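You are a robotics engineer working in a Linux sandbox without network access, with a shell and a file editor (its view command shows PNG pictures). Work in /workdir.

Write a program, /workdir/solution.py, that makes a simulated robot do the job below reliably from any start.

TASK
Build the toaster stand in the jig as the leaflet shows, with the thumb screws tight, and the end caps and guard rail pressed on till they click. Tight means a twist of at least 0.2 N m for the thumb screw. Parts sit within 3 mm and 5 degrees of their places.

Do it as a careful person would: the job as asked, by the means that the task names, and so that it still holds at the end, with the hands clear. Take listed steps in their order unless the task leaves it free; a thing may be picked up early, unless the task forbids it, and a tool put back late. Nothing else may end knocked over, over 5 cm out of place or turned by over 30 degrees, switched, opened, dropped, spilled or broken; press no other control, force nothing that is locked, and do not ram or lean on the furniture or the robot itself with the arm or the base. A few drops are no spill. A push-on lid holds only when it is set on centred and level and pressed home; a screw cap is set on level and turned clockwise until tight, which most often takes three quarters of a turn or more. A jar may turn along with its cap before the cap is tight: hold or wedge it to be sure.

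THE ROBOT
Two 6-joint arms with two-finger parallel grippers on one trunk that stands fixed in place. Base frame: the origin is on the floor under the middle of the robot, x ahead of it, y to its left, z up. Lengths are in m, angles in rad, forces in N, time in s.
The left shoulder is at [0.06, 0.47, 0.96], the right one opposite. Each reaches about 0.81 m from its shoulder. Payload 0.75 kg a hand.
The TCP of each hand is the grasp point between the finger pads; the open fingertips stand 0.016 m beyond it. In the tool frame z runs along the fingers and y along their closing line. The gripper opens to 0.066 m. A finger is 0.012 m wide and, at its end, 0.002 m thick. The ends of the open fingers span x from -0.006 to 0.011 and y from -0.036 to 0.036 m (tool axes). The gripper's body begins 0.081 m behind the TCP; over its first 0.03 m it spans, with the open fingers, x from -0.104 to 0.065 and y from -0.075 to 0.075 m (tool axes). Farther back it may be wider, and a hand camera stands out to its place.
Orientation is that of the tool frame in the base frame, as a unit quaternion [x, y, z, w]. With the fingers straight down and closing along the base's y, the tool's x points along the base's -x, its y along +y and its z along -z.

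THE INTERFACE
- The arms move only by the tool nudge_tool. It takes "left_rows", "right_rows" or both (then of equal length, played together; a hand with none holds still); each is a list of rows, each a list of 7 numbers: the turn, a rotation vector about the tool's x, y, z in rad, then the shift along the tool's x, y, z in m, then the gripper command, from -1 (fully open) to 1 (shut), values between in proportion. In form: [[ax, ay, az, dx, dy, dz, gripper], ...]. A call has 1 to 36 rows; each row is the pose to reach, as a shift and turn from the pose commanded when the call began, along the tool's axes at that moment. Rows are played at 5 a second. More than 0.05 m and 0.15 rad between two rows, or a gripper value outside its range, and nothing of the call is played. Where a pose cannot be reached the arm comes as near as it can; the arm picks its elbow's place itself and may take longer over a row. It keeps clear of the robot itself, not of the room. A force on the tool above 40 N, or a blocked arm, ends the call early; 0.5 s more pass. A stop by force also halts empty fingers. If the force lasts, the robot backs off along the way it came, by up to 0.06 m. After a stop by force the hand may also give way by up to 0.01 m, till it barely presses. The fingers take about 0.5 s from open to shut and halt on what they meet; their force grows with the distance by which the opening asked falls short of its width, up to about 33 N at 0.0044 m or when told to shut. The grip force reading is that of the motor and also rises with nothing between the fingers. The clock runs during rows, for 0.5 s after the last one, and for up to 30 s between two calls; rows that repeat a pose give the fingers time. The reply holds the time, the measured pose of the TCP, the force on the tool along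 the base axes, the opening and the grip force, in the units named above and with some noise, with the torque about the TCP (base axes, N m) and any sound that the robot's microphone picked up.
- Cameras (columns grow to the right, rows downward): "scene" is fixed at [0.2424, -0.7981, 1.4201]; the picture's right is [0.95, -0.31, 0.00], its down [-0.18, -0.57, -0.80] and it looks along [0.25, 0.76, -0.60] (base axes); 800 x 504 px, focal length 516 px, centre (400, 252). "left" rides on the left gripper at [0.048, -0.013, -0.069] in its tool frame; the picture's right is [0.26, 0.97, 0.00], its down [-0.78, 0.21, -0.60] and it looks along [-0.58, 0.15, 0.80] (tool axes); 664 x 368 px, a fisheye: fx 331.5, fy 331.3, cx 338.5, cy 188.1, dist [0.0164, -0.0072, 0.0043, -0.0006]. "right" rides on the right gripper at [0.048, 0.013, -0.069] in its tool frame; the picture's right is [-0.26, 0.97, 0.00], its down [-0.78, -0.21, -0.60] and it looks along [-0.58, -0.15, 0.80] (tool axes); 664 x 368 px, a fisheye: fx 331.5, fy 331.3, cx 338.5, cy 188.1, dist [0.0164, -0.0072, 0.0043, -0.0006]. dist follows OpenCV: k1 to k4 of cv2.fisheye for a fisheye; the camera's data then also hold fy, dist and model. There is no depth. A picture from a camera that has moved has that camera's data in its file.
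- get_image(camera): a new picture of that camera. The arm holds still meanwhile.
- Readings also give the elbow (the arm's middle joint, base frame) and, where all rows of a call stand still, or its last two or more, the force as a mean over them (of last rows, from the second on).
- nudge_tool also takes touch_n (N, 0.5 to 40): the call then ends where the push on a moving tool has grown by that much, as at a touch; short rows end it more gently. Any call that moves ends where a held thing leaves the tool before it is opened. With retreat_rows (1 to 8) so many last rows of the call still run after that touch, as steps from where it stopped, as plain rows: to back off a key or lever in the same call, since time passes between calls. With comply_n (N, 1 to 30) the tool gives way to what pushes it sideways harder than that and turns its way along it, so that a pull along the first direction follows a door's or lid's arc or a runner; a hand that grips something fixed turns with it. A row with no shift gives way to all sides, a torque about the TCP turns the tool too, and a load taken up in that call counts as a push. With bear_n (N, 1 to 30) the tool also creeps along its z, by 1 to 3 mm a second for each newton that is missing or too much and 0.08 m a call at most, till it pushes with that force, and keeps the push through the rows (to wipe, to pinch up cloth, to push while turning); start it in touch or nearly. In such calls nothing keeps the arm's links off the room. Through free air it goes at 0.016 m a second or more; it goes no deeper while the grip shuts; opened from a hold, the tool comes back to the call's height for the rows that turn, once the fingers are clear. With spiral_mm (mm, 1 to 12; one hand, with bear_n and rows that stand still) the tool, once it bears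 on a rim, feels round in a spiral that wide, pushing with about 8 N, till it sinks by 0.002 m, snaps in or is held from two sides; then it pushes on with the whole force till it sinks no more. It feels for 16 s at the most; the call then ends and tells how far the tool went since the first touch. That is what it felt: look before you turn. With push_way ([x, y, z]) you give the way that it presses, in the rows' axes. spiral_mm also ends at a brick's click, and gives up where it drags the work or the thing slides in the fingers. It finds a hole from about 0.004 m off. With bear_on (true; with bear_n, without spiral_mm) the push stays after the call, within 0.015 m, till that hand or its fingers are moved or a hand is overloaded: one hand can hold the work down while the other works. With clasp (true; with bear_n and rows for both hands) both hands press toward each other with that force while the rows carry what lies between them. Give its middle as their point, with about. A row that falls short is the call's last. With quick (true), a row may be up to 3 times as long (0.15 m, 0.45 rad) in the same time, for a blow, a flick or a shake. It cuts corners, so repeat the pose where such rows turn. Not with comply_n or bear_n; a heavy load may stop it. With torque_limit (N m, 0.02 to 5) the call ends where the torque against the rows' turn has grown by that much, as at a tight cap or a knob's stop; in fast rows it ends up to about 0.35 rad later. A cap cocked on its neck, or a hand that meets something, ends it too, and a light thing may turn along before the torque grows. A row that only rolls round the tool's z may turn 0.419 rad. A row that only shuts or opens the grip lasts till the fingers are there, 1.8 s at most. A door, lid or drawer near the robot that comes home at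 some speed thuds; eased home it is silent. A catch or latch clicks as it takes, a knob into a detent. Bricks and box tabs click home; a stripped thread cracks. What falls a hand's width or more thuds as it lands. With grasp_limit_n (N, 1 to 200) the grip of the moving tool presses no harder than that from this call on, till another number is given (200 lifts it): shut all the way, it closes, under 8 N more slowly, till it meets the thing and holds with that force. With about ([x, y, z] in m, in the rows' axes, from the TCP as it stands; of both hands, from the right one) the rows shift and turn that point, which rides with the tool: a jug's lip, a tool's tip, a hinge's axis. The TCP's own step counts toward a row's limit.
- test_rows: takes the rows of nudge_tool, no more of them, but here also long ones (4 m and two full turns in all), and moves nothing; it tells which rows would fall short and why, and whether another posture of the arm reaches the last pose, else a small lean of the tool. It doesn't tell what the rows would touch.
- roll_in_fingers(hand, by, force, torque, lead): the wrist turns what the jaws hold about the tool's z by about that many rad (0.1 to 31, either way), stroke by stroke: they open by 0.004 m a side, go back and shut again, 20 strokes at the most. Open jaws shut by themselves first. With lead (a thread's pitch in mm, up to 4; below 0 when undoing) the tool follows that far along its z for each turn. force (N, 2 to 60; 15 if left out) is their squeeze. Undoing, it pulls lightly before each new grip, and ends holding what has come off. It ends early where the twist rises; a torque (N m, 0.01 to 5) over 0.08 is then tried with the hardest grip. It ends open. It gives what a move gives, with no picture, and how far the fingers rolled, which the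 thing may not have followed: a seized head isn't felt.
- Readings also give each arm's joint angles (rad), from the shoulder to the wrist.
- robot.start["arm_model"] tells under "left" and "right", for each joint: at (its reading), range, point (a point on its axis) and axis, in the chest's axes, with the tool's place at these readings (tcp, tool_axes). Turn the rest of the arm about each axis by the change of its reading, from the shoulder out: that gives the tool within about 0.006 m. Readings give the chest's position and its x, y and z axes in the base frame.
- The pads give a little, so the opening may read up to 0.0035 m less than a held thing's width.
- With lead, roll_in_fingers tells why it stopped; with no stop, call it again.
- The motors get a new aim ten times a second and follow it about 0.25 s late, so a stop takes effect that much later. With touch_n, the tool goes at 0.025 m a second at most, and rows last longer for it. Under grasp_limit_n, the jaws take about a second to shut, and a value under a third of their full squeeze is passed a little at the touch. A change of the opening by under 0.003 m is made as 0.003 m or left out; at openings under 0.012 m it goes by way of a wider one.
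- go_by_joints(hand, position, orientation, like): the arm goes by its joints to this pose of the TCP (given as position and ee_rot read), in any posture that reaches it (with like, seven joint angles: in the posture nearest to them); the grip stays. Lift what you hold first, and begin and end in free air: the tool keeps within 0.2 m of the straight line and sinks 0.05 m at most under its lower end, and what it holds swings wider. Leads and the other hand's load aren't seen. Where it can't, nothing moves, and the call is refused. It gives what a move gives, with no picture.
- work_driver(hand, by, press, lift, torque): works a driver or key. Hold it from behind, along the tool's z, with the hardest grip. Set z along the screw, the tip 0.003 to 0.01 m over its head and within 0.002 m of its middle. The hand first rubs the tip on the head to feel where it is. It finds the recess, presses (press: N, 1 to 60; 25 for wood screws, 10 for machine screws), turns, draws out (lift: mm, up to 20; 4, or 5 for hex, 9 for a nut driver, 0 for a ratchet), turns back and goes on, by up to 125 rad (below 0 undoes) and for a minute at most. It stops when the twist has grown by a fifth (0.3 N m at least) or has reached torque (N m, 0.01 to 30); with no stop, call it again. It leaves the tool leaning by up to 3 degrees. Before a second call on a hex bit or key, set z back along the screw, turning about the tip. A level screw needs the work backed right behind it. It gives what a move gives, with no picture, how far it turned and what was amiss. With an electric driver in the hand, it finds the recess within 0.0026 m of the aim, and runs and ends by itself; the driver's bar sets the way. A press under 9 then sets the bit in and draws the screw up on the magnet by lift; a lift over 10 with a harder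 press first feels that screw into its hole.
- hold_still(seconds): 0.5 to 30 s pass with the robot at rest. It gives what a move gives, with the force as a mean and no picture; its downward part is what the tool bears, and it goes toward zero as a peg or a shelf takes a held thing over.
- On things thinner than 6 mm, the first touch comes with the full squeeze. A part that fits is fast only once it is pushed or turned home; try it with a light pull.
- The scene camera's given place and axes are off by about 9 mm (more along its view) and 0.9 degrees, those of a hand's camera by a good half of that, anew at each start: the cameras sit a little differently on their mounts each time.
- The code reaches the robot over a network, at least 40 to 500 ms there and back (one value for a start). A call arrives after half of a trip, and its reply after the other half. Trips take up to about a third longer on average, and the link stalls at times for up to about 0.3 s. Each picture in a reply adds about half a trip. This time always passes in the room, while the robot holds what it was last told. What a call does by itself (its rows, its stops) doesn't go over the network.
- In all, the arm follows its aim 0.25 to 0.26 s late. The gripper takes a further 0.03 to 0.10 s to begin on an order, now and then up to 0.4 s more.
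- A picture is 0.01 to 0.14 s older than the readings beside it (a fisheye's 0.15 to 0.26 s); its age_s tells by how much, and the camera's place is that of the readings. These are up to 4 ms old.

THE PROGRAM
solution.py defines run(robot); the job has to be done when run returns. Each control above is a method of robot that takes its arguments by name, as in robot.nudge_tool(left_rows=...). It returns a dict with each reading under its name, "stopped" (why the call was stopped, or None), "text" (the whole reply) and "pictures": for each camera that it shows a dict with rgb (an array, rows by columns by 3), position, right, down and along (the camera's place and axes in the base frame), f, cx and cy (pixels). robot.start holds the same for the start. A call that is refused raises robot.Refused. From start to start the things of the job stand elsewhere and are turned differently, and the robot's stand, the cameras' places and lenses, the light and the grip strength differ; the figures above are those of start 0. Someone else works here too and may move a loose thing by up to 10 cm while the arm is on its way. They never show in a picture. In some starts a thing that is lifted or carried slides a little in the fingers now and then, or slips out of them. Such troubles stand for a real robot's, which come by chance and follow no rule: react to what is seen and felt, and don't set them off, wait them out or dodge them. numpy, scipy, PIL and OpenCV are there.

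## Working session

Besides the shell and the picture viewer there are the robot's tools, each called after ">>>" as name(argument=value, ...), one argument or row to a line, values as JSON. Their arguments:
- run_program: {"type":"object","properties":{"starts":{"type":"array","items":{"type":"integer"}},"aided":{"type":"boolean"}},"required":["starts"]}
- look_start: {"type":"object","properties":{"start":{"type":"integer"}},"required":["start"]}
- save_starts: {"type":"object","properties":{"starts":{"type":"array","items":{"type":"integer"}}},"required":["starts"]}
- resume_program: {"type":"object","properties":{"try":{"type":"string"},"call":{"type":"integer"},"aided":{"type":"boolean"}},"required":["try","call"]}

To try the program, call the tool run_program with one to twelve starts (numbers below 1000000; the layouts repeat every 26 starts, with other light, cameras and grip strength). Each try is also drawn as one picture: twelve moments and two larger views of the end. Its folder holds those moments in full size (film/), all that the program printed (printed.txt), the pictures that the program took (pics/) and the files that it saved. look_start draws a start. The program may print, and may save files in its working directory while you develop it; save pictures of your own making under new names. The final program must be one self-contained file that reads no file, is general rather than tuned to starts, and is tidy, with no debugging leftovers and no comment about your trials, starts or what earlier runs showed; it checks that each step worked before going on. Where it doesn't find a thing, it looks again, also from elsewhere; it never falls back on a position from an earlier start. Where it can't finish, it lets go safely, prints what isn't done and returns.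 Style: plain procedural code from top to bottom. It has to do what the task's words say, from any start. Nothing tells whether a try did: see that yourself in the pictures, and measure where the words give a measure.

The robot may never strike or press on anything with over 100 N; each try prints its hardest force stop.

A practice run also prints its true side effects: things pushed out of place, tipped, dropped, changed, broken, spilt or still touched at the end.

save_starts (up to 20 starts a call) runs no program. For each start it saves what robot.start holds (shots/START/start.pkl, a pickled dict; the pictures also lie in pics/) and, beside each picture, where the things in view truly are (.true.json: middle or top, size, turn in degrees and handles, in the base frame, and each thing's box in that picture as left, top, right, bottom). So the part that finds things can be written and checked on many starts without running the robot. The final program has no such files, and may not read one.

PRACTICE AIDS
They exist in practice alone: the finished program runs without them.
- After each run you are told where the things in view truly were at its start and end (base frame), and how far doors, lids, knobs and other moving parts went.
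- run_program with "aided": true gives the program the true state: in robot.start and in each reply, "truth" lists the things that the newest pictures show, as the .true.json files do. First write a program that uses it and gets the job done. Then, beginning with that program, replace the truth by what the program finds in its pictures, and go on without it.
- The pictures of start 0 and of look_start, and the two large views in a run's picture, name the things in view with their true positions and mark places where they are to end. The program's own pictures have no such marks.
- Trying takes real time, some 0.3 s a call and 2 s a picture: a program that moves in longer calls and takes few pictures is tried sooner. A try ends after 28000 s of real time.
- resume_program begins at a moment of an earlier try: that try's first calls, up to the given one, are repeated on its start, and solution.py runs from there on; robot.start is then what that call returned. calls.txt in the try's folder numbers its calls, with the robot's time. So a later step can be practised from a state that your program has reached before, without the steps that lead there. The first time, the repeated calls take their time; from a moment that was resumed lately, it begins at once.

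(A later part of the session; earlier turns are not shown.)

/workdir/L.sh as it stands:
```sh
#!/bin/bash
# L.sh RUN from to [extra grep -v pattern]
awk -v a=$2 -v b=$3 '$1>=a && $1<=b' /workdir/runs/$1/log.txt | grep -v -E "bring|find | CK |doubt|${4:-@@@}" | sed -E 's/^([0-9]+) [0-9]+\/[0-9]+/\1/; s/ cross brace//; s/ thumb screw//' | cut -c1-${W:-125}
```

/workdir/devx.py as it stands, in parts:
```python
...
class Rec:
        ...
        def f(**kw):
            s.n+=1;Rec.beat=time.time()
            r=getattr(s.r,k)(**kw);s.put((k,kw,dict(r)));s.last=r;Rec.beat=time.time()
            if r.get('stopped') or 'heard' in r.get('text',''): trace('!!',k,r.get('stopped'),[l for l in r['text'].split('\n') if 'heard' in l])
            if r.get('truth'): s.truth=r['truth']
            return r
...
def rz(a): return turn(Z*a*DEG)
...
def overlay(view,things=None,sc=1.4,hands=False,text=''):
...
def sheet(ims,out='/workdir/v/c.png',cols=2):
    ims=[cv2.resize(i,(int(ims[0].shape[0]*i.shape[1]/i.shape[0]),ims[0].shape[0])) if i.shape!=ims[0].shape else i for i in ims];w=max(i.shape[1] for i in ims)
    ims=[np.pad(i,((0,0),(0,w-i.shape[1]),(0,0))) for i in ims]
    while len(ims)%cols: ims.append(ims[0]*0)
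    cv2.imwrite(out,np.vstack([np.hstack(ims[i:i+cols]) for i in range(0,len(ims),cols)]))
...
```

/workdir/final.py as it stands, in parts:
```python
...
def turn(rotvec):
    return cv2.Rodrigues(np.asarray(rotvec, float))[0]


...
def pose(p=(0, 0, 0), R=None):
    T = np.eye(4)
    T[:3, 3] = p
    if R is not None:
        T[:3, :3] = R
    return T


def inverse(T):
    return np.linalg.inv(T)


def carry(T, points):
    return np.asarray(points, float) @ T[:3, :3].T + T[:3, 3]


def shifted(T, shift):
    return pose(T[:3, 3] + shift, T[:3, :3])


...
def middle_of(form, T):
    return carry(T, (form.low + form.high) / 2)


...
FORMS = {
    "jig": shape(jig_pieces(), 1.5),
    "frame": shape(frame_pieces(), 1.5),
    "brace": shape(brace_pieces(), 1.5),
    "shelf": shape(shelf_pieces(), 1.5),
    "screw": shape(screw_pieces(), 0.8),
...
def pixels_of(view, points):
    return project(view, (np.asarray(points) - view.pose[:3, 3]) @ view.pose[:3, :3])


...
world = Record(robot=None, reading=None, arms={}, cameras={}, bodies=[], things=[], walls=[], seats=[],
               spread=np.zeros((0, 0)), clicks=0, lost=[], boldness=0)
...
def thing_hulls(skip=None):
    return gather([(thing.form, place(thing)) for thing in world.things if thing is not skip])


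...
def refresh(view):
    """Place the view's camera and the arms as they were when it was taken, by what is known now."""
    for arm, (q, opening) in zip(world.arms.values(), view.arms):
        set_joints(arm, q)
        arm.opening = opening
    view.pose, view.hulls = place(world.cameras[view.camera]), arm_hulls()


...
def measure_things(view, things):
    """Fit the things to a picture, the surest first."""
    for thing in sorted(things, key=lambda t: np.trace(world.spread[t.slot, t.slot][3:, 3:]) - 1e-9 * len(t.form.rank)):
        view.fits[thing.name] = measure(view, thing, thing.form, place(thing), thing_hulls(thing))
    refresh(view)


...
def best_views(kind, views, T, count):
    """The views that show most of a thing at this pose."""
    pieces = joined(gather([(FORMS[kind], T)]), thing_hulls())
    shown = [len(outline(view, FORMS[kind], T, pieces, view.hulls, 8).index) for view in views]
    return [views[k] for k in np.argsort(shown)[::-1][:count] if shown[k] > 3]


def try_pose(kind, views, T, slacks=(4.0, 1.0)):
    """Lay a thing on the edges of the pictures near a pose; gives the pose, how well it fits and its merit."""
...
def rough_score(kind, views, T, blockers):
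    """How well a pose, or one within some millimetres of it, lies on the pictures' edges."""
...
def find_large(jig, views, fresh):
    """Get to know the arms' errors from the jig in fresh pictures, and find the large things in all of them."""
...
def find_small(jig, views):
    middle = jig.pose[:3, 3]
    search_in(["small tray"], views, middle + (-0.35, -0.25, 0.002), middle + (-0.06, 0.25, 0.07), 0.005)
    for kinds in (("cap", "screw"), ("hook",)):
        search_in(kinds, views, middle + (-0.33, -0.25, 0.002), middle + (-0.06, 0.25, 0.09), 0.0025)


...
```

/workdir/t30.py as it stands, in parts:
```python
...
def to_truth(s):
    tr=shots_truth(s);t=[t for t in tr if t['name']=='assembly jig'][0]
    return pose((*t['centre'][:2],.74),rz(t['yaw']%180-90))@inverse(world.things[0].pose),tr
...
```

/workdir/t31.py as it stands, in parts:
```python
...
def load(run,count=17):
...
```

>>> run_program(
  starts=[90,94,95,101,98,91],
)

```text
start 90: the program ran to its end; ended at 709 s after 214 calls; force stops 0; side effects: none; picture: runs/036_start90/film.png
truly, at the start (base frame, m): assembly jig middle [0.653, -0.19, 0.764], turned -90.0 degrees; side frame middle [0.568, -0.56, 0.851], turned 90.0 degrees; side frame middle [0.568, -0.625, 0.851], turned 90.0 degrees; cross brace middle [0.568, -0.418, 0.764], turned 0.0 degrees; cross brace middle [0.568, -0.462, 0.764], turned 0.0 degrees; cross brace middle [0.568, -0.506, 0.764], turned 0.0 degrees; steel shelf middle [0.563, 0.112, 0.77], turned -1.0 degrees; utensil hook middle [0.519, -0.103, 0.768], turned -104.0 degrees; utensil hook middle [0.468, -0.14, 0.784], turned -90.0 degrees; utensil hook middle [0.445, -0.212, 0.754], turned 35.0 degrees; utensil hook middle [0.462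, -0.355, 0.754], turned 119.0 degrees; utensil hook middle [0.52, -0.203, 0.768], turned -5.0 degrees; guard rail middle [0.564, 0.255, 0.781], turned -1.0 degrees; thumb screw middle [0.456, -0.053, 0.758], turned -43.0 degrees; end cap middle [0.411, -0.222, 0.758], turned -90.0 degrees; thumb screw middle [0.411, -0.083, 0.77], turned -90.0 degrees
truly, at the end (base frame, m): assembly jig middle [0.653, -0.19, 0.764], turned -90.0 degrees; side frame middle [0.568, -0.56, 0.851], turned 90.0 degrees; side frame middle [0.568, -0.625, 0.851], turned 90.0 degrees; cross brace middle [0.568, -0.418, 0.764], turned 0.0 degrees; cross brace middle [0.568, -0.462, 0.764], turned 0.0 degrees; cross brace middle [0.568, -0.506, 0.764], turned 0.0 degrees; steel shelf middle [0.563, 0.112, 0.77], turned -1.0 degrees; utensil hook middle [0.519, -0.103, 0.768], turned -104.0 degrees; utensil hook middle [0.468, -0.14, 0.784], turned -90.0 degrees; utensil hook middle [0.445, -0.212, 0.754], turned 35.0 degrees; utensil hook middle [0.462, -0.355, 0.754], turned 119.0 degrees; utensil hook middle [0.52, -0.203, 0.768], turned -5.0 degrees; guard rail middle [0.564, 0.255, 0.781], turned -1.0 degrees; thumb screw middle [0.456, -0.053, 0.758], turned -43.0 degrees; end cap middle [0.411, -0.222, 0.758], turned -90.0 degrees; thumb screw middle [0.411, -0.083, 0.77], turned -90.0 degrees
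[('hook 24', [447.0, -215.0, 754.0], 84), ('hook 25', [464.0, -358.0, 754.0], 83), ('hook 26', [470.0, -142.0, 784.0], 1)]

start 94: the program ran to its end; ended at 302 s after 109 calls; force stops 0; side effects: none; picture: runs/036_start94/film.png
truly, at the start (base frame, m): assembly jig middle [0.603, -0.24, 0.764], turned -90.0 degrees; side frame middle [0.518, -0.61, 0.851], turned 90.0 degrees; side frame middle [0.518, -0.675, 0.851], turned 90.0 degrees; cross brace middle [0.443, -0.477, 0.764], turned 1.0 degrees; cross brace middle [0.518, -0.512, 0.764], turned 0.0 degrees; cross brace middle [0.518, -0.556, 0.764], turned 0.0 degrees; steel shelf middle [0.523, 0.072, 0.77], turned 0.0 degrees; utensil hook middle [0.333, -0.129, 0.752], turned 11.0 degrees; utensil hook middle [0.401, -0.353, 0.754], turned 63.0 degrees; utensil hook middle [0.457, -0.244, 0.768], turned 0.0 degrees; utensil hook middle [0.447, -0.428, 0.745], turned 169.0 degrees; utensil hook middle [0.406, -0.284, 0.754], turned 11.0 degrees; guard rail middle [0.523, 0.215, 0.781], turned 0.0 degrees; thumb screw middle [0.361, -0.087, 0.77], turned -90.0 degrees; end cap middle [0.361, -0.272, 0.758], turned -90.0 degrees; thumb screw middle [0.404, -0.081, 0.758], turned -130.0 degrees
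truly, at the end (base frame, m): assembly jig middle [0.624, -0.262, 0.764], turned -88.0 degrees; side frame middle [0.518, -0.611, 0.851], turned 90.0 degrees; side frame middle [0.518, -0.676, 0.851], turned 90.0 degrees; cross brace middle [0.444, -0.477, 0.764], turned 1.0 degrees; cross brace middle [0.518, -0.512, 0.764], turned 0.0 degrees; cross brace middle [0.518, -0.556, 0.764], turned 0.0 degrees; steel shelf middle [0.523, 0.072, 0.77], turned 0.0 degrees; utensil hook middle [0.333, -0.129, 0.752], turned 11.0 degrees; utensil hook middle [0.401, -0.353, 0.754], turned 63.0 degrees; utensil hook middle [0.457, -0.244, 0.768], turned 0.0 degrees; utensil hook middle [0.384, -0.123, 0.777], turned 63.0 degrees; utensil hook middle [0.406, -0.284, 0.754], turned 11.0 degrees; guard rail middle [0.523, 0.215, 0.781], turned 0.0 degrees; thumb screw middle [0.361, -0.087, 0.77], turned -90.0 degrees; end cap middle [0.361, -0.272, 0.758], turned -90.0 degrees; thumb screw middle [0.404, -0.081, 0.758], turned -130.0 degrees
[('hook 24', [409.0, -352.0, 755.0], 83), ('hook 25', [413.0, -283.0, 755.0], 84), ('hook 26', [389.0, -121.0, 778.0], 179), ('hook 27', [339.0, -128.0, 749.0], 91), ('hook 29', [405.0, -262.0, 768.0], 82)]

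start 95: the program ran to its end; ended at 291 s after 108 calls; force stops 0; side effects: none; picture: runs/036_start95/film.png
truly, at the start (base frame, m): assembly jig middle [0.603, -0.19, 0.764], turned -90.0 degrees; side frame middle [0.518, -0.56, 0.851], turned 90.0 degrees; side frame middle [0.518, -0.625, 0.851], turned 90.0 degrees; cross brace middle [0.518, -0.418, 0.764], turned 0.0 degrees; cross brace middle [0.518, -0.462, 0.764], turned 0.0 degrees; cross brace middle [0.518, -0.506, 0.764], turned 0.0 degrees; steel shelf middle [0.523, 0.122, 0.77], turned 0.0 degrees; utensil hook middle [0.372, -0.021, 0.76], turned -116.0 degrees; utensil hook middle [0.519, -0.367, 0.768], turned -88.0 degrees; utensil hook middle [0.421, -0.333, 0.754], turned -83.0 degrees; utensil hook middle [0.418, -0.24, 0.784], turned -91.0 degrees; utensil hook middle [0.419, -0.267, 0.765], turned -22.0 degrees; guard rail middle [0.523, 0.265, 0.781], turned 0.0 degrees; thumb screw middle [0.436, -0.001, 0.754], turned 107.0 degrees; end cap middle [0.361, -0.222, 0.758], turned -90.0 degrees; thumb screw middle [0.361, -0.083, 0.77], turned -90.0 degrees
truly, at the end (base frame, m): assembly jig middle [0.603, -0.19, 0.764], turned -90.0 degrees; side frame middle [0.518, -0.56, 0.851], turned 90.0 degrees; side frame middle [0.518, -0.625, 0.851], turned 90.0 degrees; cross brace middle [0.518, -0.418, 0.764], turned 0.0 degrees; cross brace middle [0.518, -0.462, 0.764], turned 0.0 degrees; cross brace middle [0.518, -0.506, 0.764], turned 0.0 degrees; steel shelf middle [0.523, 0.122, 0.77], turned 0.0 degrees; utensil hook middle [0.372, -0.021, 0.76], turned -116.0 degrees; utensil hook middle [0.384, -0.22, 0.777], turned 105.0 degrees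; utensil hook middle [0.421, -0.333, 0.754], turned -83.0 degrees; utensil hook middle [0.418, -0.24, 0.784], turned -91.0 degrees; utensil hook middle [0.419, -0.267, 0.765], turned -22.0 degrees; guard rail middle [0.523, 0.265, 0.781], turned 0.0 degrees; thumb screw middle [0.397, -0.07, 0.758], turned -29.0 degrees; end cap middle [0.361, -0.222, 0.758], turned -90.0 degrees; thumb screw middle [0.361, -0.083, 0.77], turned -90.0 degrees
[('hook 24', [417.0, -328.0, 755.0], 83), ('hook 25', [413.0, -234.0, 785.0], 1), ('hook 26', [365.0, -15.0, 759.0], 117), ('hook 27', [378.0, -214.0, 773.0], 177), ('hook 28', [414.0, -262.0, 766.0], 82)]

start 101: the program ran to its end; ended at 1026 s after 345 calls; force stops 0; side effects: none; picture: runs/036_start101/film.png
truly, at the start (base frame, m): assembly jig middle [0.553, -0.04, 0.764], turned -90.0 degrees; side frame middle [0.47, -0.411, 0.851], turned 90.0 degrees; side frame middle [0.471, -0.476, 0.851], turned 90.0 degrees; cross brace middle [0.47, -0.268, 0.764], turned 0.0 degrees; cross brace middle [0.47, -0.312, 0.764], turned 0.0 degrees; cross brace middle [0.47, -0.356, 0.764], turned 0.0 degrees; steel shelf middle [0.473, 0.272, 0.77], turned 0.0 degrees; utensil hook middle [0.359, 0.127, 0.754], turned -27.0 degrees; utensil hook middle [0.417, -0.095, 0.768], turned -9.0 degrees; utensil hook middle [0.406, 0.111, 0.768], turned 160.0 degrees; utensil hook middle [0.369, -0.143, 0.754], turned -117.0 degrees; utensil hook middle [0.358, -0.017, 0.754], turned 172.0 degrees; guard rail middle [0.473, 0.415, 0.781], turned 0.0 degrees; thumb screw middle [0.282, 0.111, 0.755], turned -136.0 degrees; end cap middle [0.357, -0.052, 0.758], turned 115.0 degrees; thumb screw middle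 [0.341, 0.073, 0.758], turned 136.0 degrees
truly, at the end (base frame, m): assembly jig middle [0.553, -0.04, 0.764], turned -90.0 degrees; side frame middle [0.47, -0.411, 0.851], turned 90.0 degrees; side frame middle [0.471, -0.476, 0.851], turned 90.0 degrees; cross brace middle [0.47, -0.268, 0.764], turned 0.0 degrees; cross brace middle [0.47, -0.312, 0.764], turned 0.0 degrees; cross brace middle [0.47, -0.356, 0.764], turned 0.0 degrees; steel shelf middle [0.473, 0.272, 0.77], turned 0.0 degrees; utensil hook middle [0.359, 0.127, 0.754], turned -27.0 degrees; utensil hook middle [0.417, -0.095, 0.768], turned -9.0 degrees; utensil hook middle [0.406, 0.111, 0.768], turned 160.0 degrees; utensil hook middle [0.369, -0.143, 0.754], turned -117.0 degrees; utensil hook middle [0.358, -0.017, 0.754], turned 172.0 degrees; guard rail middle [0.473, 0.415, 0.781], turned 0.0 degrees; thumb screw middle [0.282, 0.111, 0.755], turned -136.0 degrees; end cap middle [0.357, -0.052, 0.758], turned 115.0 degrees; thumb screw middle [0.341, 0.073, 0.758], turned 136.0 degrees
hook: it is not where it was
hook: it is not where it was
[('hook 24', [366.0, -145.0, 754.0], 84), ('hook 25', [357.0, 127.0, 755.0], 84), ('hook 26', [355.0, -18.0, 755.0], 84)]

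start 98: the program ran to its end; ended at 185 s after 61 calls; force stops 0; side effects: none; picture: runs/036_start98/film.png
truly, at the start (base frame, m): assembly jig middle [0.603, -0.19, 0.764], turned -90.0 degrees; side frame middle [0.518, -0.56, 0.851], turned 90.0 degrees; side frame middle [0.518, -0.625, 0.851], turned 90.0 degrees; cross brace middle [0.53, -0.43, 0.764], turned 179.0 degrees; cross brace middle [0.518, -0.462, 0.764], turned 0.0 degrees; cross brace middle [0.518, -0.506, 0.764], turned 0.0 degrees; steel shelf middle [0.523, 0.122, 0.77], turned 0.0 degrees; utensil hook middle [0.443, -0.04, 0.754], turned -148.0 degrees; utensil hook middle [0.396, -0.124, 0.754], turned 11.0 degrees; utensil hook middle [0.418, -0.19, 0.784], turned -90.0 degrees; utensil hook middle [0.448, -0.377, 0.745], turned 173.0 degrees; utensil hook middle [0.406, -0.309, 0.754], turned 14.0 degrees; guard rail middle [0.523, 0.265, 0.781], turned 0.0 degrees; thumb screw middle [0.361, -0.037, 0.77], turned -90.0 degrees; end cap middle [0.361, -0.222, 0.758], turned -90.0 degrees; thumb screw middle [0.361, -0.083, 0.77], turned -90.0 degrees
truly, at the end (base frame, m): assembly jig middle [0.603, -0.19, 0.764], turned -90.0 degrees; side frame middle [0.518, -0.56, 0.851], turned 90.0 degrees; side frame middle [0.518, -0.625, 0.851], turned 90.0 degrees; cross brace middle [0.53, -0.43, 0.764], turned 179.0 degrees; cross brace middle [0.518, -0.462, 0.764], turned 0.0 degrees; cross brace middle [0.518, -0.506, 0.764], turned 0.0 degrees; steel shelf middle [0.523, 0.122, 0.77], turned 0.0 degrees; utensil hook middle [0.443, -0.04, 0.754], turned -148.0 degrees; utensil hook middle [0.396, -0.124, 0.754], turned 11.0 degrees; utensil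 hook middle [0.419, -0.19, 0.784], turned -90.0 degrees; utensil hook middle [0.403, -0.246, 0.754], turned -130.0 degrees; utensil hook middle [0.407, -0.309, 0.754], turned 14.0 degrees; guard rail middle [0.523, 0.265, 0.781], turned 0.0 degrees; thumb screw middle [0.361, -0.037, 0.77], turned -90.0 degrees; end cap middle [0.361, -0.222, 0.758], turned -90.0 degrees; thumb screw middle [0.361, -0.083, 0.77], turned -90.0 degrees
[('hook 24', [409.0, -309.0, 754.0], 84), ('hook 25', [398.0, -124.0, 755.0], 83), ('hook 26', [445.0, -39.0, 754.0], 82), ('hook 27', [421.0, -190.0, 785.0], 1), ('hook 28', [405.0, -245.0, 754.0], 85)]

start 91: the program ran to its end; ended at 279 s after 93 calls; force stops 0; side effects: none; picture: runs/036_start91/film.png
truly, at the start (base frame, m): assembly jig middle [0.553, -0.09, 0.764], turned -90.0 degrees; side frame middle [0.468, -0.46, 0.851], turned 90.0 degrees; side frame middle [0.468, -0.525, 0.851], turned 90.0 degrees; cross brace middle [0.517, -0.276, 0.747], turned -1.0 degrees; cross brace middle [0.468, -0.362, 0.764], turned 0.0 degrees; cross brace middle [0.468, -0.406, 0.764], turned 0.0 degrees; steel shelf middle [0.473, 0.222, 0.77], turned 0.0 degrees; utensil hook middle [0.36, -0.005, 0.754], turned -153.0 degrees; utensil hook middle [0.368, -0.04, 0.784], turned -90.0 degrees; utensil hook middle [0.367, -0.085, 0.754], turned 79.0 degrees; utensil hook middle [0.363, -0.139, 0.754], turned -88.0 degrees; utensil hook middle [0.35, -0.254, 0.754], turned 111.0 degrees; guard rail middle [0.473, 0.365, 0.781], turned 0.0 degrees; thumb screw middle [0.347, 0.071, 0.758], turned -97.0 degrees; end cap middle [0.311, -0.122, 0.758], turned -90.0 degrees; thumb screw middle [0.288,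 0.043, 0.756], turned 117.0 degrees
truly, at the end (base frame, m): assembly jig middle [0.604, -0.08, 0.764], turned -94.0 degrees; side frame middle [0.468, -0.46, 0.851], turned 90.0 degrees; side frame middle [0.468, -0.525, 0.851], turned 90.0 degrees; cross brace middle [0.465, -0.317, 0.764], turned 0.0 degrees; cross brace middle [0.468, -0.362, 0.764], turned 0.0 degrees; cross brace middle [0.468, -0.406, 0.764], turned 0.0 degrees; steel shelf middle [0.473, 0.222, 0.77], turned 0.0 degrees; utensil hook middle [0.359, -0.005, 0.754], turned -153.0 degrees; utensil hook middle [0.368, -0.04, 0.784], turned -90.0 degrees; utensil hook middle [0.367, -0.085, 0.754], turned 79.0 degrees; utensil hook middle [0.363, -0.139, 0.754], turned -88.0 degrees; utensil hook middle [0.35, -0.254, 0.754], turned 111.0 degrees; guard rail middle [0.473, 0.365, 0.781], turned 0.0 degrees; thumb screw middle [0.346, 0.07, 0.758], turned -97.0 degrees; end cap middle [0.311, -0.122, 0.758], turned -90.0 degrees; thumb screw middle [0.288, 0.043, 0.756], turned 119.0 degrees
[('hook 23', [372.0, -140.0, 754.0], 83), ('hook 24', [368.0, -6.0, 754.0], 82), ('hook 25', [376.0, -86.0, 754.0], 82), ('hook 26', [377.0, -41.0, 784.0], 2), ('hook 27', [360.0, -256.0, 754.0], 82)]
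```

```bash
cd /workdir && rm -rf runs/036*/pics; for r in 91 94 95; do echo == $r; ./L.sh 036_start$r 0 999 | head -50; done
```

```text
== 91
57 PLAN brace 14 direct 8.27 r t2 az-90 m5 [-23   0  18] -> r t0 az-49 m9 [-23   0  18]  0
59 before brace 14 (0.98 153) 
61 before brace 14 (0.98 162) 
63 shut 14.2 of 15.0
64 lifted 14.2
65 held 0.96 139.0 [-0.0 -0.0 0.0 0.0 0.0 0.1] op 14.2
65 view right (0.96 138) 
65 PLAN brace 14 direct 5.54 r t3 az-82 m5 [-22   0  19] -> r t1 az68 m9 [-22   0  19]  0
67 held 0.98 141.0 [0.9 -0.1 0.0 -1.6 -0.5 0.1] op 14.2
67 view right (0.98 139) 
72 put down (0.99 152) 
72 PLAN none
72 PLAN none
72 PLAN screw 22 direct 7.15 r t21 az117 m9 [-1 25 21] -> r t23 az-47 m9 [-1 25 21]  1
75 follow up jig 5 0.17 0.31
75 before screw 22 (0.87 83) 
78 follow up jig 5 0.14 0.31
78 before screw 22 (0.86 86) 
82 shut 10.8 of 12.0
83 lifted 10.8
84 held 0.84 53.0 [0.0 -0.0 -0.0 0.1 0.0 0.2] op 10.8
84 view right (0.87 52) 
84 PLAN screw 22 direct 4.71 r t22 az116 m5 [-3 25 21] -> r t22 az-63 m9 [-3 25 21]  0
87 held 0.82 61.0 [0.8 -1.8 0.1 0.2 0.0 -0.8] op 10.8
87 view right (0.79 54) 
92 follow up jig 5 0.19 0.42
92 put down (0.88 92) 
92 PLAN none
92 PLAN none
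== 94
33 follow up jig 5 0.14 0.87
57 PLAN none
57 PLAN none
57 PLAN none
57 PLAN hook 26 hand over 13.82 r t6 az-176 m5 [-5 18  5] -> l t22 az-51 m9 [-26   0 -40]  1
59 before hook 26 (0.76 140) 
61 before hook 26 (0.75 157) 
65 shut 18.9 of 19.2
66 lifted 18.9
67 held far 0.71 146.0 [-0.2 -3.8 1.6 0.9 -0.0 1.8]
67 held 0.71 129.0 [-0.0 -0.0 -0.0 -0.1 -0.0 0.1] op 18.9
67 view right (0.67 132) 
67 PLAN hook 26 hand over 10.89 r t6 az175 m5 [-5 20  5] -> l t83 az-30 m9 [-26   0 -40]  0
69 held 0.85 134.0 [-0.1 1.6 -0.5 -2.2 -0.5 0.4] op 18.9
69 view right (0.85 132) 
72 before hook 26 (0.67 111) 
74 before hook 26 (0.63 98) 
76 shut 2.90 of 3.00
80 held 0.66 8.00 [0.1 -0.0 -0.0 -0.0 -0.0 -0.1] op 2.9
80 view left (0.99 10) 
80 PLAN hook 26 direct 5.69 l t82 az-31 m5 [-26   0 -39] -> l t60 az-26 m9 [-26   0 -39]  0
82 held 0.56 7.00 [0.1 -0.0 -0.0 -0.0 -0.0 -0.2] op 2.9
82 view left (0.98 6) 
87 put down (0.78 122) 
87 PLAN none
107 PLAN none
== 95
55 PLAN none
55 PLAN none
55 PLAN screw 20 direct 2.68 r t22 az90 m9 [ 0  2 31] -> r t39 az127 m5 [ 0  2 31]  0
57 before screw 20 (0.79 99) 
60 before screw 20 (0.76 109) 
63 shut 24.0 of 25.2
64 lifted 24.0
65 held 0.75 117.0 [-0.0 -0.0 -0.0 -0.0 -0.0 -0.2] op 24.0
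65 view right (0.74 118) 
65 PLAN screw 20 hand over 8.55 r t21 az92 m5 [ 1  3 31] -> l t62 az-127 m9 [  3 -25  21]  0
68 held 0.78 116.0 [-0.0 -0.1 0.1 -0.8 -0.4 0.4] op 24.0
68 view right (0.79 113) 
71 before screw 20 (0.87 84) 
73 before screw 20 (0.87 94) 
76 shut 10.7 of 12.0
80 held 0.86 65.0 [-0.0 -0.1 -0.0 0.1 0.0 -0.0] op 10.7
80 view left (0.84 62) 
80 PLAN screw 20 direct 4.75 l t63 az-126 m5 [  2 -25  21] -> l t20 az-61 m9 [  2 -25  21]  0
82 held 0.79 64.0 [-0.7 0.5 -0.3 0.0 -0.1 -0.2] op 10.7
82 view left (0.80 67) 
87 put down (0.80 77) 
87 PLAN none
87 PLAN hook 27 direct 5.80 r t2 az-46 m9 [-20   0 -47] -> r t0 az-82 m9 [-20   0 -47]  0
89 before hook 27 (0.66 159) 
91 before hook 27 (0.68 191) 
93 shut 3.00 of 3.00
94 lifted 3.00
95 held 0.80 140.0 [-0.0 -0.0 -0.0 0.1 -0.0 0.0] op 3.0
95 view right (0.81 143) 
95 PLAN hook 27 direct 5.60 r t2 az-50 m5 [-18   0 -49] -> r t0 az133 m9 [-18   0 -49]  0
100 held far 0.67 132.0 [-1.3 8.0 -4.1 -2.9 -1.7 2.5]
100 held 0.62 126.0 [-0.4 0.3 -1.3 -0.5 0.1 2.2] op 2.7
100 view right (0.62 123) 
106 put down (0.76 145) 
106 PLAN none
```

```bash
cd /workdir; ls runs/036_start91; cat runs/034_start91/printed.txt | head
```

```text
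calls.pkl
calls.txt
ck
film
film.png
log.txt
printed.txt
snap
solution.py
guard rail: it does not go in
hook 1: the fingers have missed it
hook 1: the fingers have missed it
hook 1: the fingers have missed it
hook 1: the fingers have missed it
hook 1: the fingers have missed it
hook 1: the fingers have missed it
The toaster stand is built.
```

```bash
cd /workdir; grep -c "follow up" runs/0{2[5-9],3}*/log.txt | grep -v ":0" | head -30; grep "follow up" runs/0{2[5-9],3}*/log.txt | awk '{ if ($NF>0.68) print }' | cut -c1-110 | head -40; grep -c "not where it was" runs/0{2[5-9],3}*/log.txt | grep -v ":0"
```

```text
runs/034_start93/log.txt:2
runs/035_start102/log.txt:1
runs/035_start103/log.txt:1
runs/035_start111/log.txt:2
runs/035_start90/log.txt:123
runs/035_start99/log.txt:2
runs/036_start101/log.txt:1
runs/036_start91/log.txt:3
runs/036_start94/log.txt:1
runs/034_start93/log.txt:302 651/68 follow up jig 5 0.56 0.71
runs/035_start111/log.txt:241 701/80 follow up small tray 11 0.51 0.77
runs/035_start90/log.txt:353 1075/90 follow up brace 27 0.58 0.87
runs/035_start90/log.txt:539 1745/111 follow up brace 27 0.38 0.88
runs/035_start90/log.txt:552 1782/117 follow up small tray 11 0.43 nan
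runs/035_start90/log.txt:599 1935/138 follow up small tray 11 0.36 nan
runs/035_start90/log.txt:729 2252/169 follow up small tray 11 0.16 nan
runs/035_start90/log.txt:941 2814/198 follow up small tray 11 0.18 nan
runs/035_start90/log.txt:955 2843/199 follow up small tray 11 0.24 nan
runs/035_start90/log.txt:970 2878/201 follow up small tray 11 0.27 nan
runs/035_start90/log.txt:1032 3051/206 follow up small tray 11 0.24 nan
runs/035_start90/log.txt:1099 3222/212 follow up small tray 11 0.41 0.84
runs/035_start99/log.txt:537 1885/116 follow up shelf tray 10 0.56 0.69
runs/036_start101/log.txt:133 430/88 follow up small tray 11 0.54 0.70
runs/036_start94/log.txt:33 92/13 follow up jig 5 0.14 0.87
runs/032_start66/log.txt:2
runs/032_start69/log.txt:5
runs/034_start89/log.txt:2
runs/035_start100/log.txt:1
runs/035_start94/log.txt:2
runs/035_start96/log.txt:1
runs/035_start98/log.txt:2
runs/036_start101/log.txt:2
```

```bash
cd /workdir && sed -n 1,103p src/c_vision.py; sed -n 160,253p src/c_vision.py
```

```text
# ---------------------------------------------------------------- pictures

MAPS, NUMBERS = {}, itertools.count()


def project(view, local):
    """Pixels of points given in the camera's frame."""
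    if view.dist is None:
        flat = local[..., :2] / np.maximum(local[..., 2:], 1e-3)
    else:
        r = np.sqrt(local[..., :1] ** 2 + local[..., 1:2] ** 2) + 1e-9
        angle = np.arctan2(r, local[..., 2:])
        a2 = np.minimum(angle, 1.4) ** 2
        k = view.dist.tolist()
        flat = local[..., :2] * (angle / r * (1 + a2 * (k[0] + a2 * (k[1] + a2 * (k[2] + a2 * k[3])))))
    return flat * view.focal.astype(flat.dtype) + view.centre.astype(flat.dtype)


def pixels_of(view, points):
    return project(view, (np.asarray(points) - view.pose[:3, 3]) @ view.pose[:3, :3])


def rays_of(view, pixels):
    flat = (np.atleast_2d(pixels).astype(float) - view.centre) / view.focal
    if view.dist is None:
        local = unit(np.column_stack([flat, np.ones(len(flat))]))
    else:
        r = np.maximum(np.linalg.norm(flat, axis=1), 1e-9)
        angle, k = r.copy(), view.dist
        for _ in range(4):
            a2 = angle ** 2
            angle = r / (1 + a2 * (k[0] + a2 * (k[1] + a2 * (k[2] + a2 * k[3]))))
        local = np.column_stack([flat * (np.sin(angle) / r)[:, None], np.cos(angle)])
    return local @ view.pose[:3, :3].T


def in_picture(view, pixels, border=3):
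    h, w = view.rgb.shape[:2]
    inside = (pixels > border).all(-1) & (pixels[..., 0] < w - 1 - border) & (pixels[..., 1] < h - 1 - border)
    if view.dist is not None:
        inside &= np.linalg.norm((pixels - view.centre) / view.focal, axis=-1) < 1.06
    return inside


def read_at(image, pixels):
    shape_in = pixels.shape[:-1]
    flat = pixels.reshape(-1, 2).astype(np.float32)
    count = len(flat)
    flat = np.vstack([flat, np.zeros((-count % 512 + 512, 2), np.float32)]).reshape(-1, 512, 2)
    out = cv2.remap(image, flat, None, cv2.INTER_LINEAR, borderMode=cv2.BORDER_REPLICATE)
    return out.reshape(-1, *image.shape[2:])[:count].reshape(*shape_in, *image.shape[2:])


def make_view(camera, picture):
    fisheye = picture.get("model") == "fisheye"
    view = Record(camera=camera, rgb=np.asarray(picture["rgb"]), number=next(NUMBERS), fits={},
                  focal=np.array([picture["f"], picture.get("fy", picture["f"])], float),
                  centre=np.array([picture["cx"], picture["cy"]], float),
                  dist=np.array(picture["dist"], float) if fisheye else None,
                  pose=pose(picture["position"], axes_from(picture["along"], picture["down"])))
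    if not fisheye:
        view.centre -= 0.5
    return view


def kept(make):
    """Keep the latest maps that a function has made of pictures."""
    def fetch(view, *details):
        key = (make, view.number, *details)
        MAPS[key] = MAPS.pop(key) if key in MAPS else make(view, *details)
        while sum(maps.nbytes for maps in MAPS.values()) > 60e6:
            del MAPS[next(iter(MAPS))]
        return MAPS[key]
    return fetch


def packed(maps, blur=0):
    """Maps in hundredths; blurred ones need only every second pixel."""
    return np.array([np.round((m[::2, ::2] if blur > 1 else m) * 100).astype(np.int8) for m in maps])


def blurred(image, blur):
    return cv2.GaussianBlur(image.astype(np.float32), (0, 0), blur)


@kept
def image_of(view):
    return blurred(view.rgb, 0.7)


def contrast(slope, level):
    """Edge strength from 0 to 1; the same step counts for more in the dark."""
    power = (slope ** 2).mean(-1)
    return power / (power + (0.9 + 0.022 * level) ** 2)


def ramp(value, low, high):
    return np.clip((value - low) / (high - low), 0, 1)


@kept
def outline(view, form, T, blockers=None, fingers=None, spacing=3.0, hulls=True):
    """The visible edge points of a placed shape, with their pixels and how these move with it."""
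    eye = view.pose[:3, 3]
    to = form.points - carry(inverse(T), eye)
    distance = np.linalg.norm(to, axis=1)
    left, right = (to * form.left).sum(1) / distance, (to * form.right).sum(1) / distance
    rim = left * right < 0
    keep = rim | ((left < -0.05) & (right < -0.05) & ~form.smooth)
    across = np.linalg.norm(np.cross(to, form.tangents), axis=1) / distance
    keep &= form.rank < form.pitch * across / distance * view.focal[0] / spacing
    index = np.nonzero(keep)[0]
    points = carry(T, form.points[index])
    local = (points - eye) @ view.pose[:3, :3]
    pixels = project(view, local)
    keep = in_picture(view, pixels) & (local[:, 2] > 0.01)
    for pieces, margin in ((blockers, -0.15 * MM), (fingers, 0.8 * MM)):
        if pieces is not None and keep.any():
            keep[keep] = ~hidden(eye, points[keep], pieces, margin)
    index, points, local, pixels = index[keep], points[keep], local[keep], pixels[keep]
    slope = np.stack([project(view, local + 1e-5 * axis) - pixels for axis in view.pose[:3, :3]], -1) / 1e-5
    along = unit(np.einsum("nij,nj->ni", slope, form.tangents[index] @ T[:3, :3].T))
    normal = np.column_stack([-along[:, 1], along[:, 0]])
    outward = np.einsum("nij,nj->ni", slope, (form.left + form.right)[index] @ T[:3, :3].T)
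    normal *= np.where((normal * outward).sum(1) < 0, -1, 1)[:, None]
    lever = (points - T[:3, 3])[:, None, :]
    motion = np.concatenate([np.cross(lever, slope), slope], -1)
    return Record(index=index, points=points, pixels=pixels, normal=normal, motion=motion, slope=slope,
                  rate=np.einsum("ni,nij->nj", normal, motion), rim=rim[index], tone=form.tone[index])


def find_edges(view, line, reach):
    """For each point of an outline the few strongest edges across it: their offsets and strengths."""
    offsets = np.arange(-reach - 1, reach + 1.25, 0.5)
    along = np.column_stack([-line.normal[:, 1], line.normal[:, 0]])[:, None]
    at = line.pixels[:, None] + offsets[None, :, None] * line.normal[:, None]
    colours = sum(read_at(image_of(view), at + side * along) for side in (-1, 0, 1)) / 3
    slope = colours[:, 2:] - colours[:, :-2]
    size = np.sqrt((slope ** 2).mean(-1))
    strength = contrast(slope, colours[:, 1:-1].mean(-1))
    dark = (line.tone == TONES.index("dark")) & line.rim
    strength *= np.where(dark[:, None] & (slope.sum(-1) < 0), 0.25, 1)
    coloured = TONE_WEIGHTS[line.tone] > 1
    inside = look_up(tone_maps, view, 0, line.tone[:, None], at[:, 1:-1] - 2.5 * line.normal[:, None]) if coloured.any() else 0
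    strength *= np.where(coloured[:, None], 0.15 + 0.85 * inside, 1)
    before, middle, after = size[:, :-2], size[:, 1:-1], size[:, 2:]
    strength = np.where((middle >= before) & (middle > after), strength[:, 1:-1], 0)
    place = offsets[2:-2] + 0.25 * (before - after) / np.minimum(before - 2 * middle + after, -1e-6)
    best = np.argsort(-strength, 1)[:, :4]
    line.found = np.clip(np.take_along_axis(place, best, 1), -reach - 1, reach + 1)
    line.strength = np.take_along_axis(strength, best, 1)


def pull_of(line, shift, blur):
    """Where the edges near each point draw it, and how firmly."""
    near = line.strength * np.exp(-0.5 * ((line.found - shift[:, None]) / blur) ** 2)
    total = near.sum(1)
    return (near * line.found).sum(1) / np.maximum(total, 1e-9), total / (total + 0.25)


def map_score(view, line, pixels, blur):
    layer = np.round(np.arctan2(line.normal[:, 1], line.normal[:, 0]) / (np.pi / 8)).astype(int) % 8
    score = look_up(edge_maps, view, blur, layer, pixels) @ np.where(line.rim, 1.0, 0.6)
    weight = TONE_WEIGHTS[line.tone] * line.rim
    pixels, across, tone = pixels[:, weight > 0], (blur + 1) * line.normal[weight > 0], line.tone[weight > 0]
    inside, outside = (look_up(tone_maps, view, blur, tone, pixels + side * across) for side in SIDES)
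    return score + (inside - 0.6 * outside) @ weight[weight > 0]


def search(sights, spread, count=1500):
    """The step, drawn from a spread, that lays the outlines best on their pictures' edges.

    A sight is a view, an outline and the matrix that maps the step to that outline's own step.
    """
    sights = [(view, line, line.motion @ M) for view, line, M in sights if len(line.index)]
    if not sights:
        return np.zeros(len(spread))
    values, vectors = np.linalg.eigh(spread)
    root = vectors * np.sqrt(np.maximum(values, 0))
    moves = [(motion @ root).astype(np.float32) for _, _, motion in sights]
    every = np.concatenate(moves).reshape(-1, len(spread))
    sizes, ways = np.linalg.eigh(every.T @ every / len(every) * 2)
    sizes = np.sqrt(np.maximum(sizes, 1e-9))
    total = sum(len(line.index) for _, line, _ in sights)
    tries = np.vstack([np.zeros(len(spread)), RANDOM.normal(size=(count, len(spread))) * 1.2])
    blurs = [b for b in (8, 4, 2) if b < sizes.max() * 0.7] + [2, 1, 1]
    for blur in blurs:
        score = -0.5 * (tries ** 2).sum(1) * (0.01 * total + 0.3)
        for (view, line, _), move in zip(sights, moves):
            pixels = line.pixels.astype(np.float32) + np.tensordot(tries.astype(np.float32), move, (1, 2))
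            score += map_score(view, line, pixels, blur)
        best = tries[np.argsort(-score)[:count // 40]]
        jitter = RANDOM.normal(size=(count // 2, len(spread))) * np.minimum(0.6, 0.6 * blur / sizes) @ ways.T
        tries = np.vstack([best, best[(RANDOM.random(count // 2) ** 2 * len(best)).astype(int)] + jitter])
    return root @ best[0]
```

```bash
cd /workdir && grep "find hook" runs/036_start90/log.txt | sed -n 9,30p | cut -c1-100; echo; grep "find hook" runs/036_start94/log.txt | tail -12 | cut -c1-100; echo; ./L.sh 036_start101 0 999 | head -20;  grep "find hook \*" runs/036_start101/log.txt | cut -c1-100; ls runs/036_start90/snap | sort -n | head -14 | tr '\n' ' '; cat lg.py
```

```text
59 201/42 find hook - [378.6 48.9 781.4] tilt 35.2 fit 0.41 hue 0.58 n 164
59 202/43 find hook - [408.5 51.5 796.6] tilt 26.0 fit 0.46 hue 0.48 n 142
59 203/44 find hook - [551.1 -344.4 761.7] tilt 95.9 fit 0.34 hue 0.68 n 235
59 204/45 find hook - [517.9 -212.0 770.7] tilt 4.90 fit 0.48 hue 0.52 n 202
59 205/46 find hook - [519.7 -179.5 760.4] tilt 75.1 fit 0.38 hue 0.75 n 304
68 233/48 find hook - [541.0 13.4 760.2] tilt 75.1 fit 0.47 hue 0.59 n 69
68 234/49 find hook - [263.9 -66.8 803.4] tilt 91.9 fit 0.44 hue 0.53 n 88
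68 234/49 find hook - [283.4 122.1 791.0] tilt 110.8 fit 0.42 hue 0.37 n 186
68 235/50 find hook - [369.3 -61.2 759.4] tilt 111.3 fit 0.41 hue 0.46 n 99
68 235/50 find hook - [544.7 195.0 797.8] tilt 16.1 fit 0.37 hue 0.28 n 132
77 260/52 find hook - [373.1 -351.7 751.6] tilt 83.2 fit 0.49 hue 0.46 n 54
77 261/53 find hook - [424.8 -52.2 789.2] tilt 68.3 fit 0.46 hue 0.55 n 76
77 262/54 find hook - [516.6 -93.4 761.9] tilt 79.4 fit 0.54 hue 0.60 n 231
77 262/54 find hook - [404.0 -261.7 774.3] tilt 102.8 fit 0.47 hue 0.68 n 166
77 263/55 find hook - [645.9 -365.7 758.5] tilt 54.4 fit 0.62 hue 0.40 n 85
86 286/57 find hook - [384.3 281.5 806.0] tilt 9.53 fit 0.45 hue 0.43 n 90
86 287/58 find hook - [290.5 141.3 805.0] tilt 151.6 fit 0.44 hue 0.38 n 177
86 287/58 find hook - [521.8 -17.3 765.5] tilt 46.6 fit 0.75 hue 0.27 n 53
86 288/59 find hook - [486.4 273.3 803.5] tilt 23.5 fit 0.52 hue 0.52 n 149
86 288/59 find hook - [312.2 280.0 785.1] tilt 88.0 fit 0.50 hue 0.20 n 100
93 310/61 find hook - [541.8 -109.1 769.2] tilt 68.3 fit 0.39 hue 0.42 n 86
93 310/62 find hook - [352.6 -122.7 788.3] tilt 68.3 fit 0.57 hue 0.39 n 129

57 209/45 find hook - [541.1 -436.3 769.3] tilt 86.4 fit 0.50 hue 0.33 n 228
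57 211/46 find hook - [440.8 -259.5 775.1] tilt 140.5 fit 0.43 hue 0.22 n 256
57 212/47 find hook - [306.6 -430.5 741.3] tilt 91.1 fit 0.28 hue 0.55 n 347
99 314/58 find hook - [326.5 106.9 813.7] tilt 164.8 fit 0.59 hue 0.46 n 74
99 314/59 find hook - [171.1 -83.6 763.8] tilt 101.2 fit 0.49 hue 0.48 n 171
99 315/60 find hook - [466.7 -120.0 772.9] tilt 37.8 fit 0.44 hue 0.48 n 66
99 316/60 find hook - [281.5 -110.3 777.4] tilt 126.9 fit 0.38 hue 0.53 n 246
99 317/61 find hook - [324.9 -126.6 763.2] tilt 72.9 fit 0.42 hue 0.54 n 235
107 338/64 find hook - [323.1 -233.9 754.8] tilt 49.0 fit 0.49 hue 0.52 n 94
107 339/64 find hook - [464.1 -256.3 782.1] tilt 21.9 fit 0.58 hue 0.34 n 105
107 339/65 find hook - [327.4 -144.3 754.1] tilt 58.1 fit 0.42 hue 0.52 n 142
107 340/65 find hook * [405.0 -261.6 768.7] tilt 83.7 fit 0.71 hue 0.48 n 150

55 PLAN none
55 PLAN none
55 PLAN none
55 PLAN none
72 PLAN hook 28 hand over 10.58 l t25 az-103 m5 [-5  6 21] -> r t81 az100 m9 [-25   0 -42]  0
74 before hook 28 (0.30 139) 
75 TROUBLE it is not where it was
85 PLAN none
133 follow up small tray 11 0.54 0.70
163 PLAN hook 29 hand over 8.83 l t22 az-87 m9 [-11   0  14] -> r t48 az86 m9 [-25   0 -42]  0
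165 before hook 29 (0.52 53) 
166 TROUBLE it is not where it was
176 PLAN none
40 121/30 find hook * [365.1 -144.1 755.6] tilt 85.6 fit 0.82 hue 0.67 n 358
40 123/31 find hook * [356.8 127.0 755.6] tilt 85.2 fit 0.82 hue 0.78 n 414
40 125/32 find hook * [355.1 -18.3 754.4] tilt 83.7 fit 0.84 hue 0.64 n 216
72 255/58 find hook * [409.4 4.3 750.1] tilt 57.1 fit 0.63 hue 0.56 n 104
163 511/107 find hook * [418.5 134.6 764.3] tilt 25.9 fit 0.67 hue 0.29 n 120
68.jpg 77.jpg 86.jpg 93.jpg 100.jpg 107.jpg 115.jpg 123.jpg 130.jpg 138.jpg 144.jpg 151.jpg 158.jpg 166.jpg # lg.py RUN n1 n2 ... (or RUN:n) : sheet of snaps
import sys,cv2,numpy as np
run=None;ims=[]
for a in sys.argv[1:]:
    if 'start' in a: run=a;continue
    ims.append(cv2.imread(f'/workdir/runs/{run}/snap/{a}.jpg'))
n=len(ims);size=(830,460) if n<=2 else (700,388) if n<=4 else (560,310)
ims=[cv2.resize(i,size,interpolation=cv2.INTER_AREA) for i in ims if i is not None]
c=2 if len(ims)<=4 else 3
while len(ims)%c: ims.append(ims[0]*0)
cv2.imwrite('/workdir/v/c.png',np.vstack([np.hstack(ims[i:i+c]) for i in range(0,len(ims),c)]))
```

```bash
cd /workdir && cat t30.py | head -30; cat > t53.py <<'EOF'
exec(open('/workdir/t31.py').read().rsplit("if __na"+"me__",1)[0])
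def load_all(run,count):
    jig,wide,close=load(run,count);find_large(jig,wide,wide)
    close=[v for v in close if v.camera!='scene']
    for v in close: measure_things(v,world.things)
    find_small(jig,close[:6]+wide[:10]);return jig,wide,close
if __name__=='__main__':
  for run in sys.argv[1:]:
    jig,wide,close=load_all(run,40);G,tr=to_truth(int(run.split('start')[1]));ims=[]
    for u in tr:
        if u['name']=='utensil hook' and u['tilt']>170:
            c=carry(inverse(G),u['centre']);best=None
            for yaw in range(0,360,15):
                T=pose((0,0,0),rz(yaw)@turn(np.pi*X));T=shifted(T,c-middle_of(FORMS['hook'],T))
                vs=best_views('hook',close+wide[:10],T,4);s=rough_score('hook',vs,T,thing_hulls())
                if best is None or s>best[0]: best=(s,yaw,T,vs)
            s,yaw,T,vs=best;f=try_pose('hook',vs,T);print(run,c*1000,u['yaw'],'yaw',yaw,'rough %.0f'%s,'fit %.2f'%f.fit,f.count,middle_of(FORMS['hook'],f.pose)*1000)
            th=Record(form=FORMS['hook'],pose=f.pose,parent=None,kind='hook')
            for v in vs:
                refresh(v);im=overlay(v,[th],sc=3);p=pixels_of(v,c)*3;x,y=int(p[0]),int(p[1]);im=np.pad(im,((200,200),(200,200),(0,0)));ims.append(im[y:y+400,x:x+400])
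    pickle.dump(ims,open('/tmp/ims_%s.pkl'%run,'wb'))
EOF
(timeout 500 python t53.py 036_start90 > /tmp/a.txt 2>&1 &); timeout 500 python t53.py 036_start101; sleep 20; cat /tmp/a.txt; python -c "
exec(open('final.py').read());exec(open('devx.py').read())
sheet(pickle.load(open('/tmp/ims_036_start90.pkl','rb'))+pickle.load(open('/tmp/ims_036_start101.pkl','rb')),cols=4)"
```

```text
# offline survey replay: python t30.py RUN.. [-v] [-p]
exec(open('/workdir/final.py').read());exec(open('/workdir/devx.py').read())
import resource
np.set_printoptions(precision=1)
V='-v' in sys.argv
def trace(*a):
    if V: print('   ',' '.join(map(_f,a)))
def replay_views(run):
    calls=load_calls(run)
    class F: start=calls[0][2]
    set_up(F);jig=first_look();views=[]
    for k,kw,r in calls[1:]:
        if k!='get_image': take_reading(r);continue
        views.append((kw['camera'],r,[(a.q,a.opening) for a in world.arms.values()]))
    return jig,views
def take(v):
    view=make_view(v[0],v[1]['pictures'][v[0]]);view.arms=v[2];refresh(view);measure_things(view,world.things);return view
def to_truth(s):
    tr=shots_truth(s);t=[t for t in tr if t['name']=='assembly jig'][0]
    return pose((*t['centre'][:2],.74),rz(t['yaw']%180-90))@inverse(world.things[0].pose),tr
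if __name__=='__main__':
  for run in [a for a in sys.argv[1:] if a[0]!='-']:
    t=time.time();jig,raw=replay_views(run);n=[v[0] for v in raw].index('scene')+1
    views=[take(v) for v in raw[:n]];J=jig.pose.copy()
    for view in views: measure_things(view,[jig])
    for kinds, top in LARGE_SEARCHES[:1]:
        search_in(kinds, views, (0.22, J[1, 3] - 0.62, TABLE + 0.002), J[:3, 3] + (0.17, 0.62, top), 0.005)
    for v in views: refresh(v)
    print(run,[(v.camera[0],'%.2f/%d'%v.fits['jig 1'] if 'jig 1' in v.fits else v.fits) for v in views],time.time()-t)
    sheet([overlay(v,sc=.95) for v in views[:10]],cols=3)
036_start101 [414.5 -96.6 767.9] -9.0 yaw 255 rough 34 fit 0.77 389 [413.6 -96.1 768.5]
036_start101 [404.5 109.4 768. ] 160.0 yaw 75 rough 50 fit 0.75 508 [404.2 109.6 769.6]
036_start90 [ 522.6 -205.3  768. ] -5.0 yaw 270 rough 52 fit 0.75 494 [ 522.4 -205.7  768.7]
036_start90 [ 521.6 -105.3  768. ] -104.0 yaw 165 rough 57 fit 0.80 441 [ 521.2 -105.2  769.1]
```

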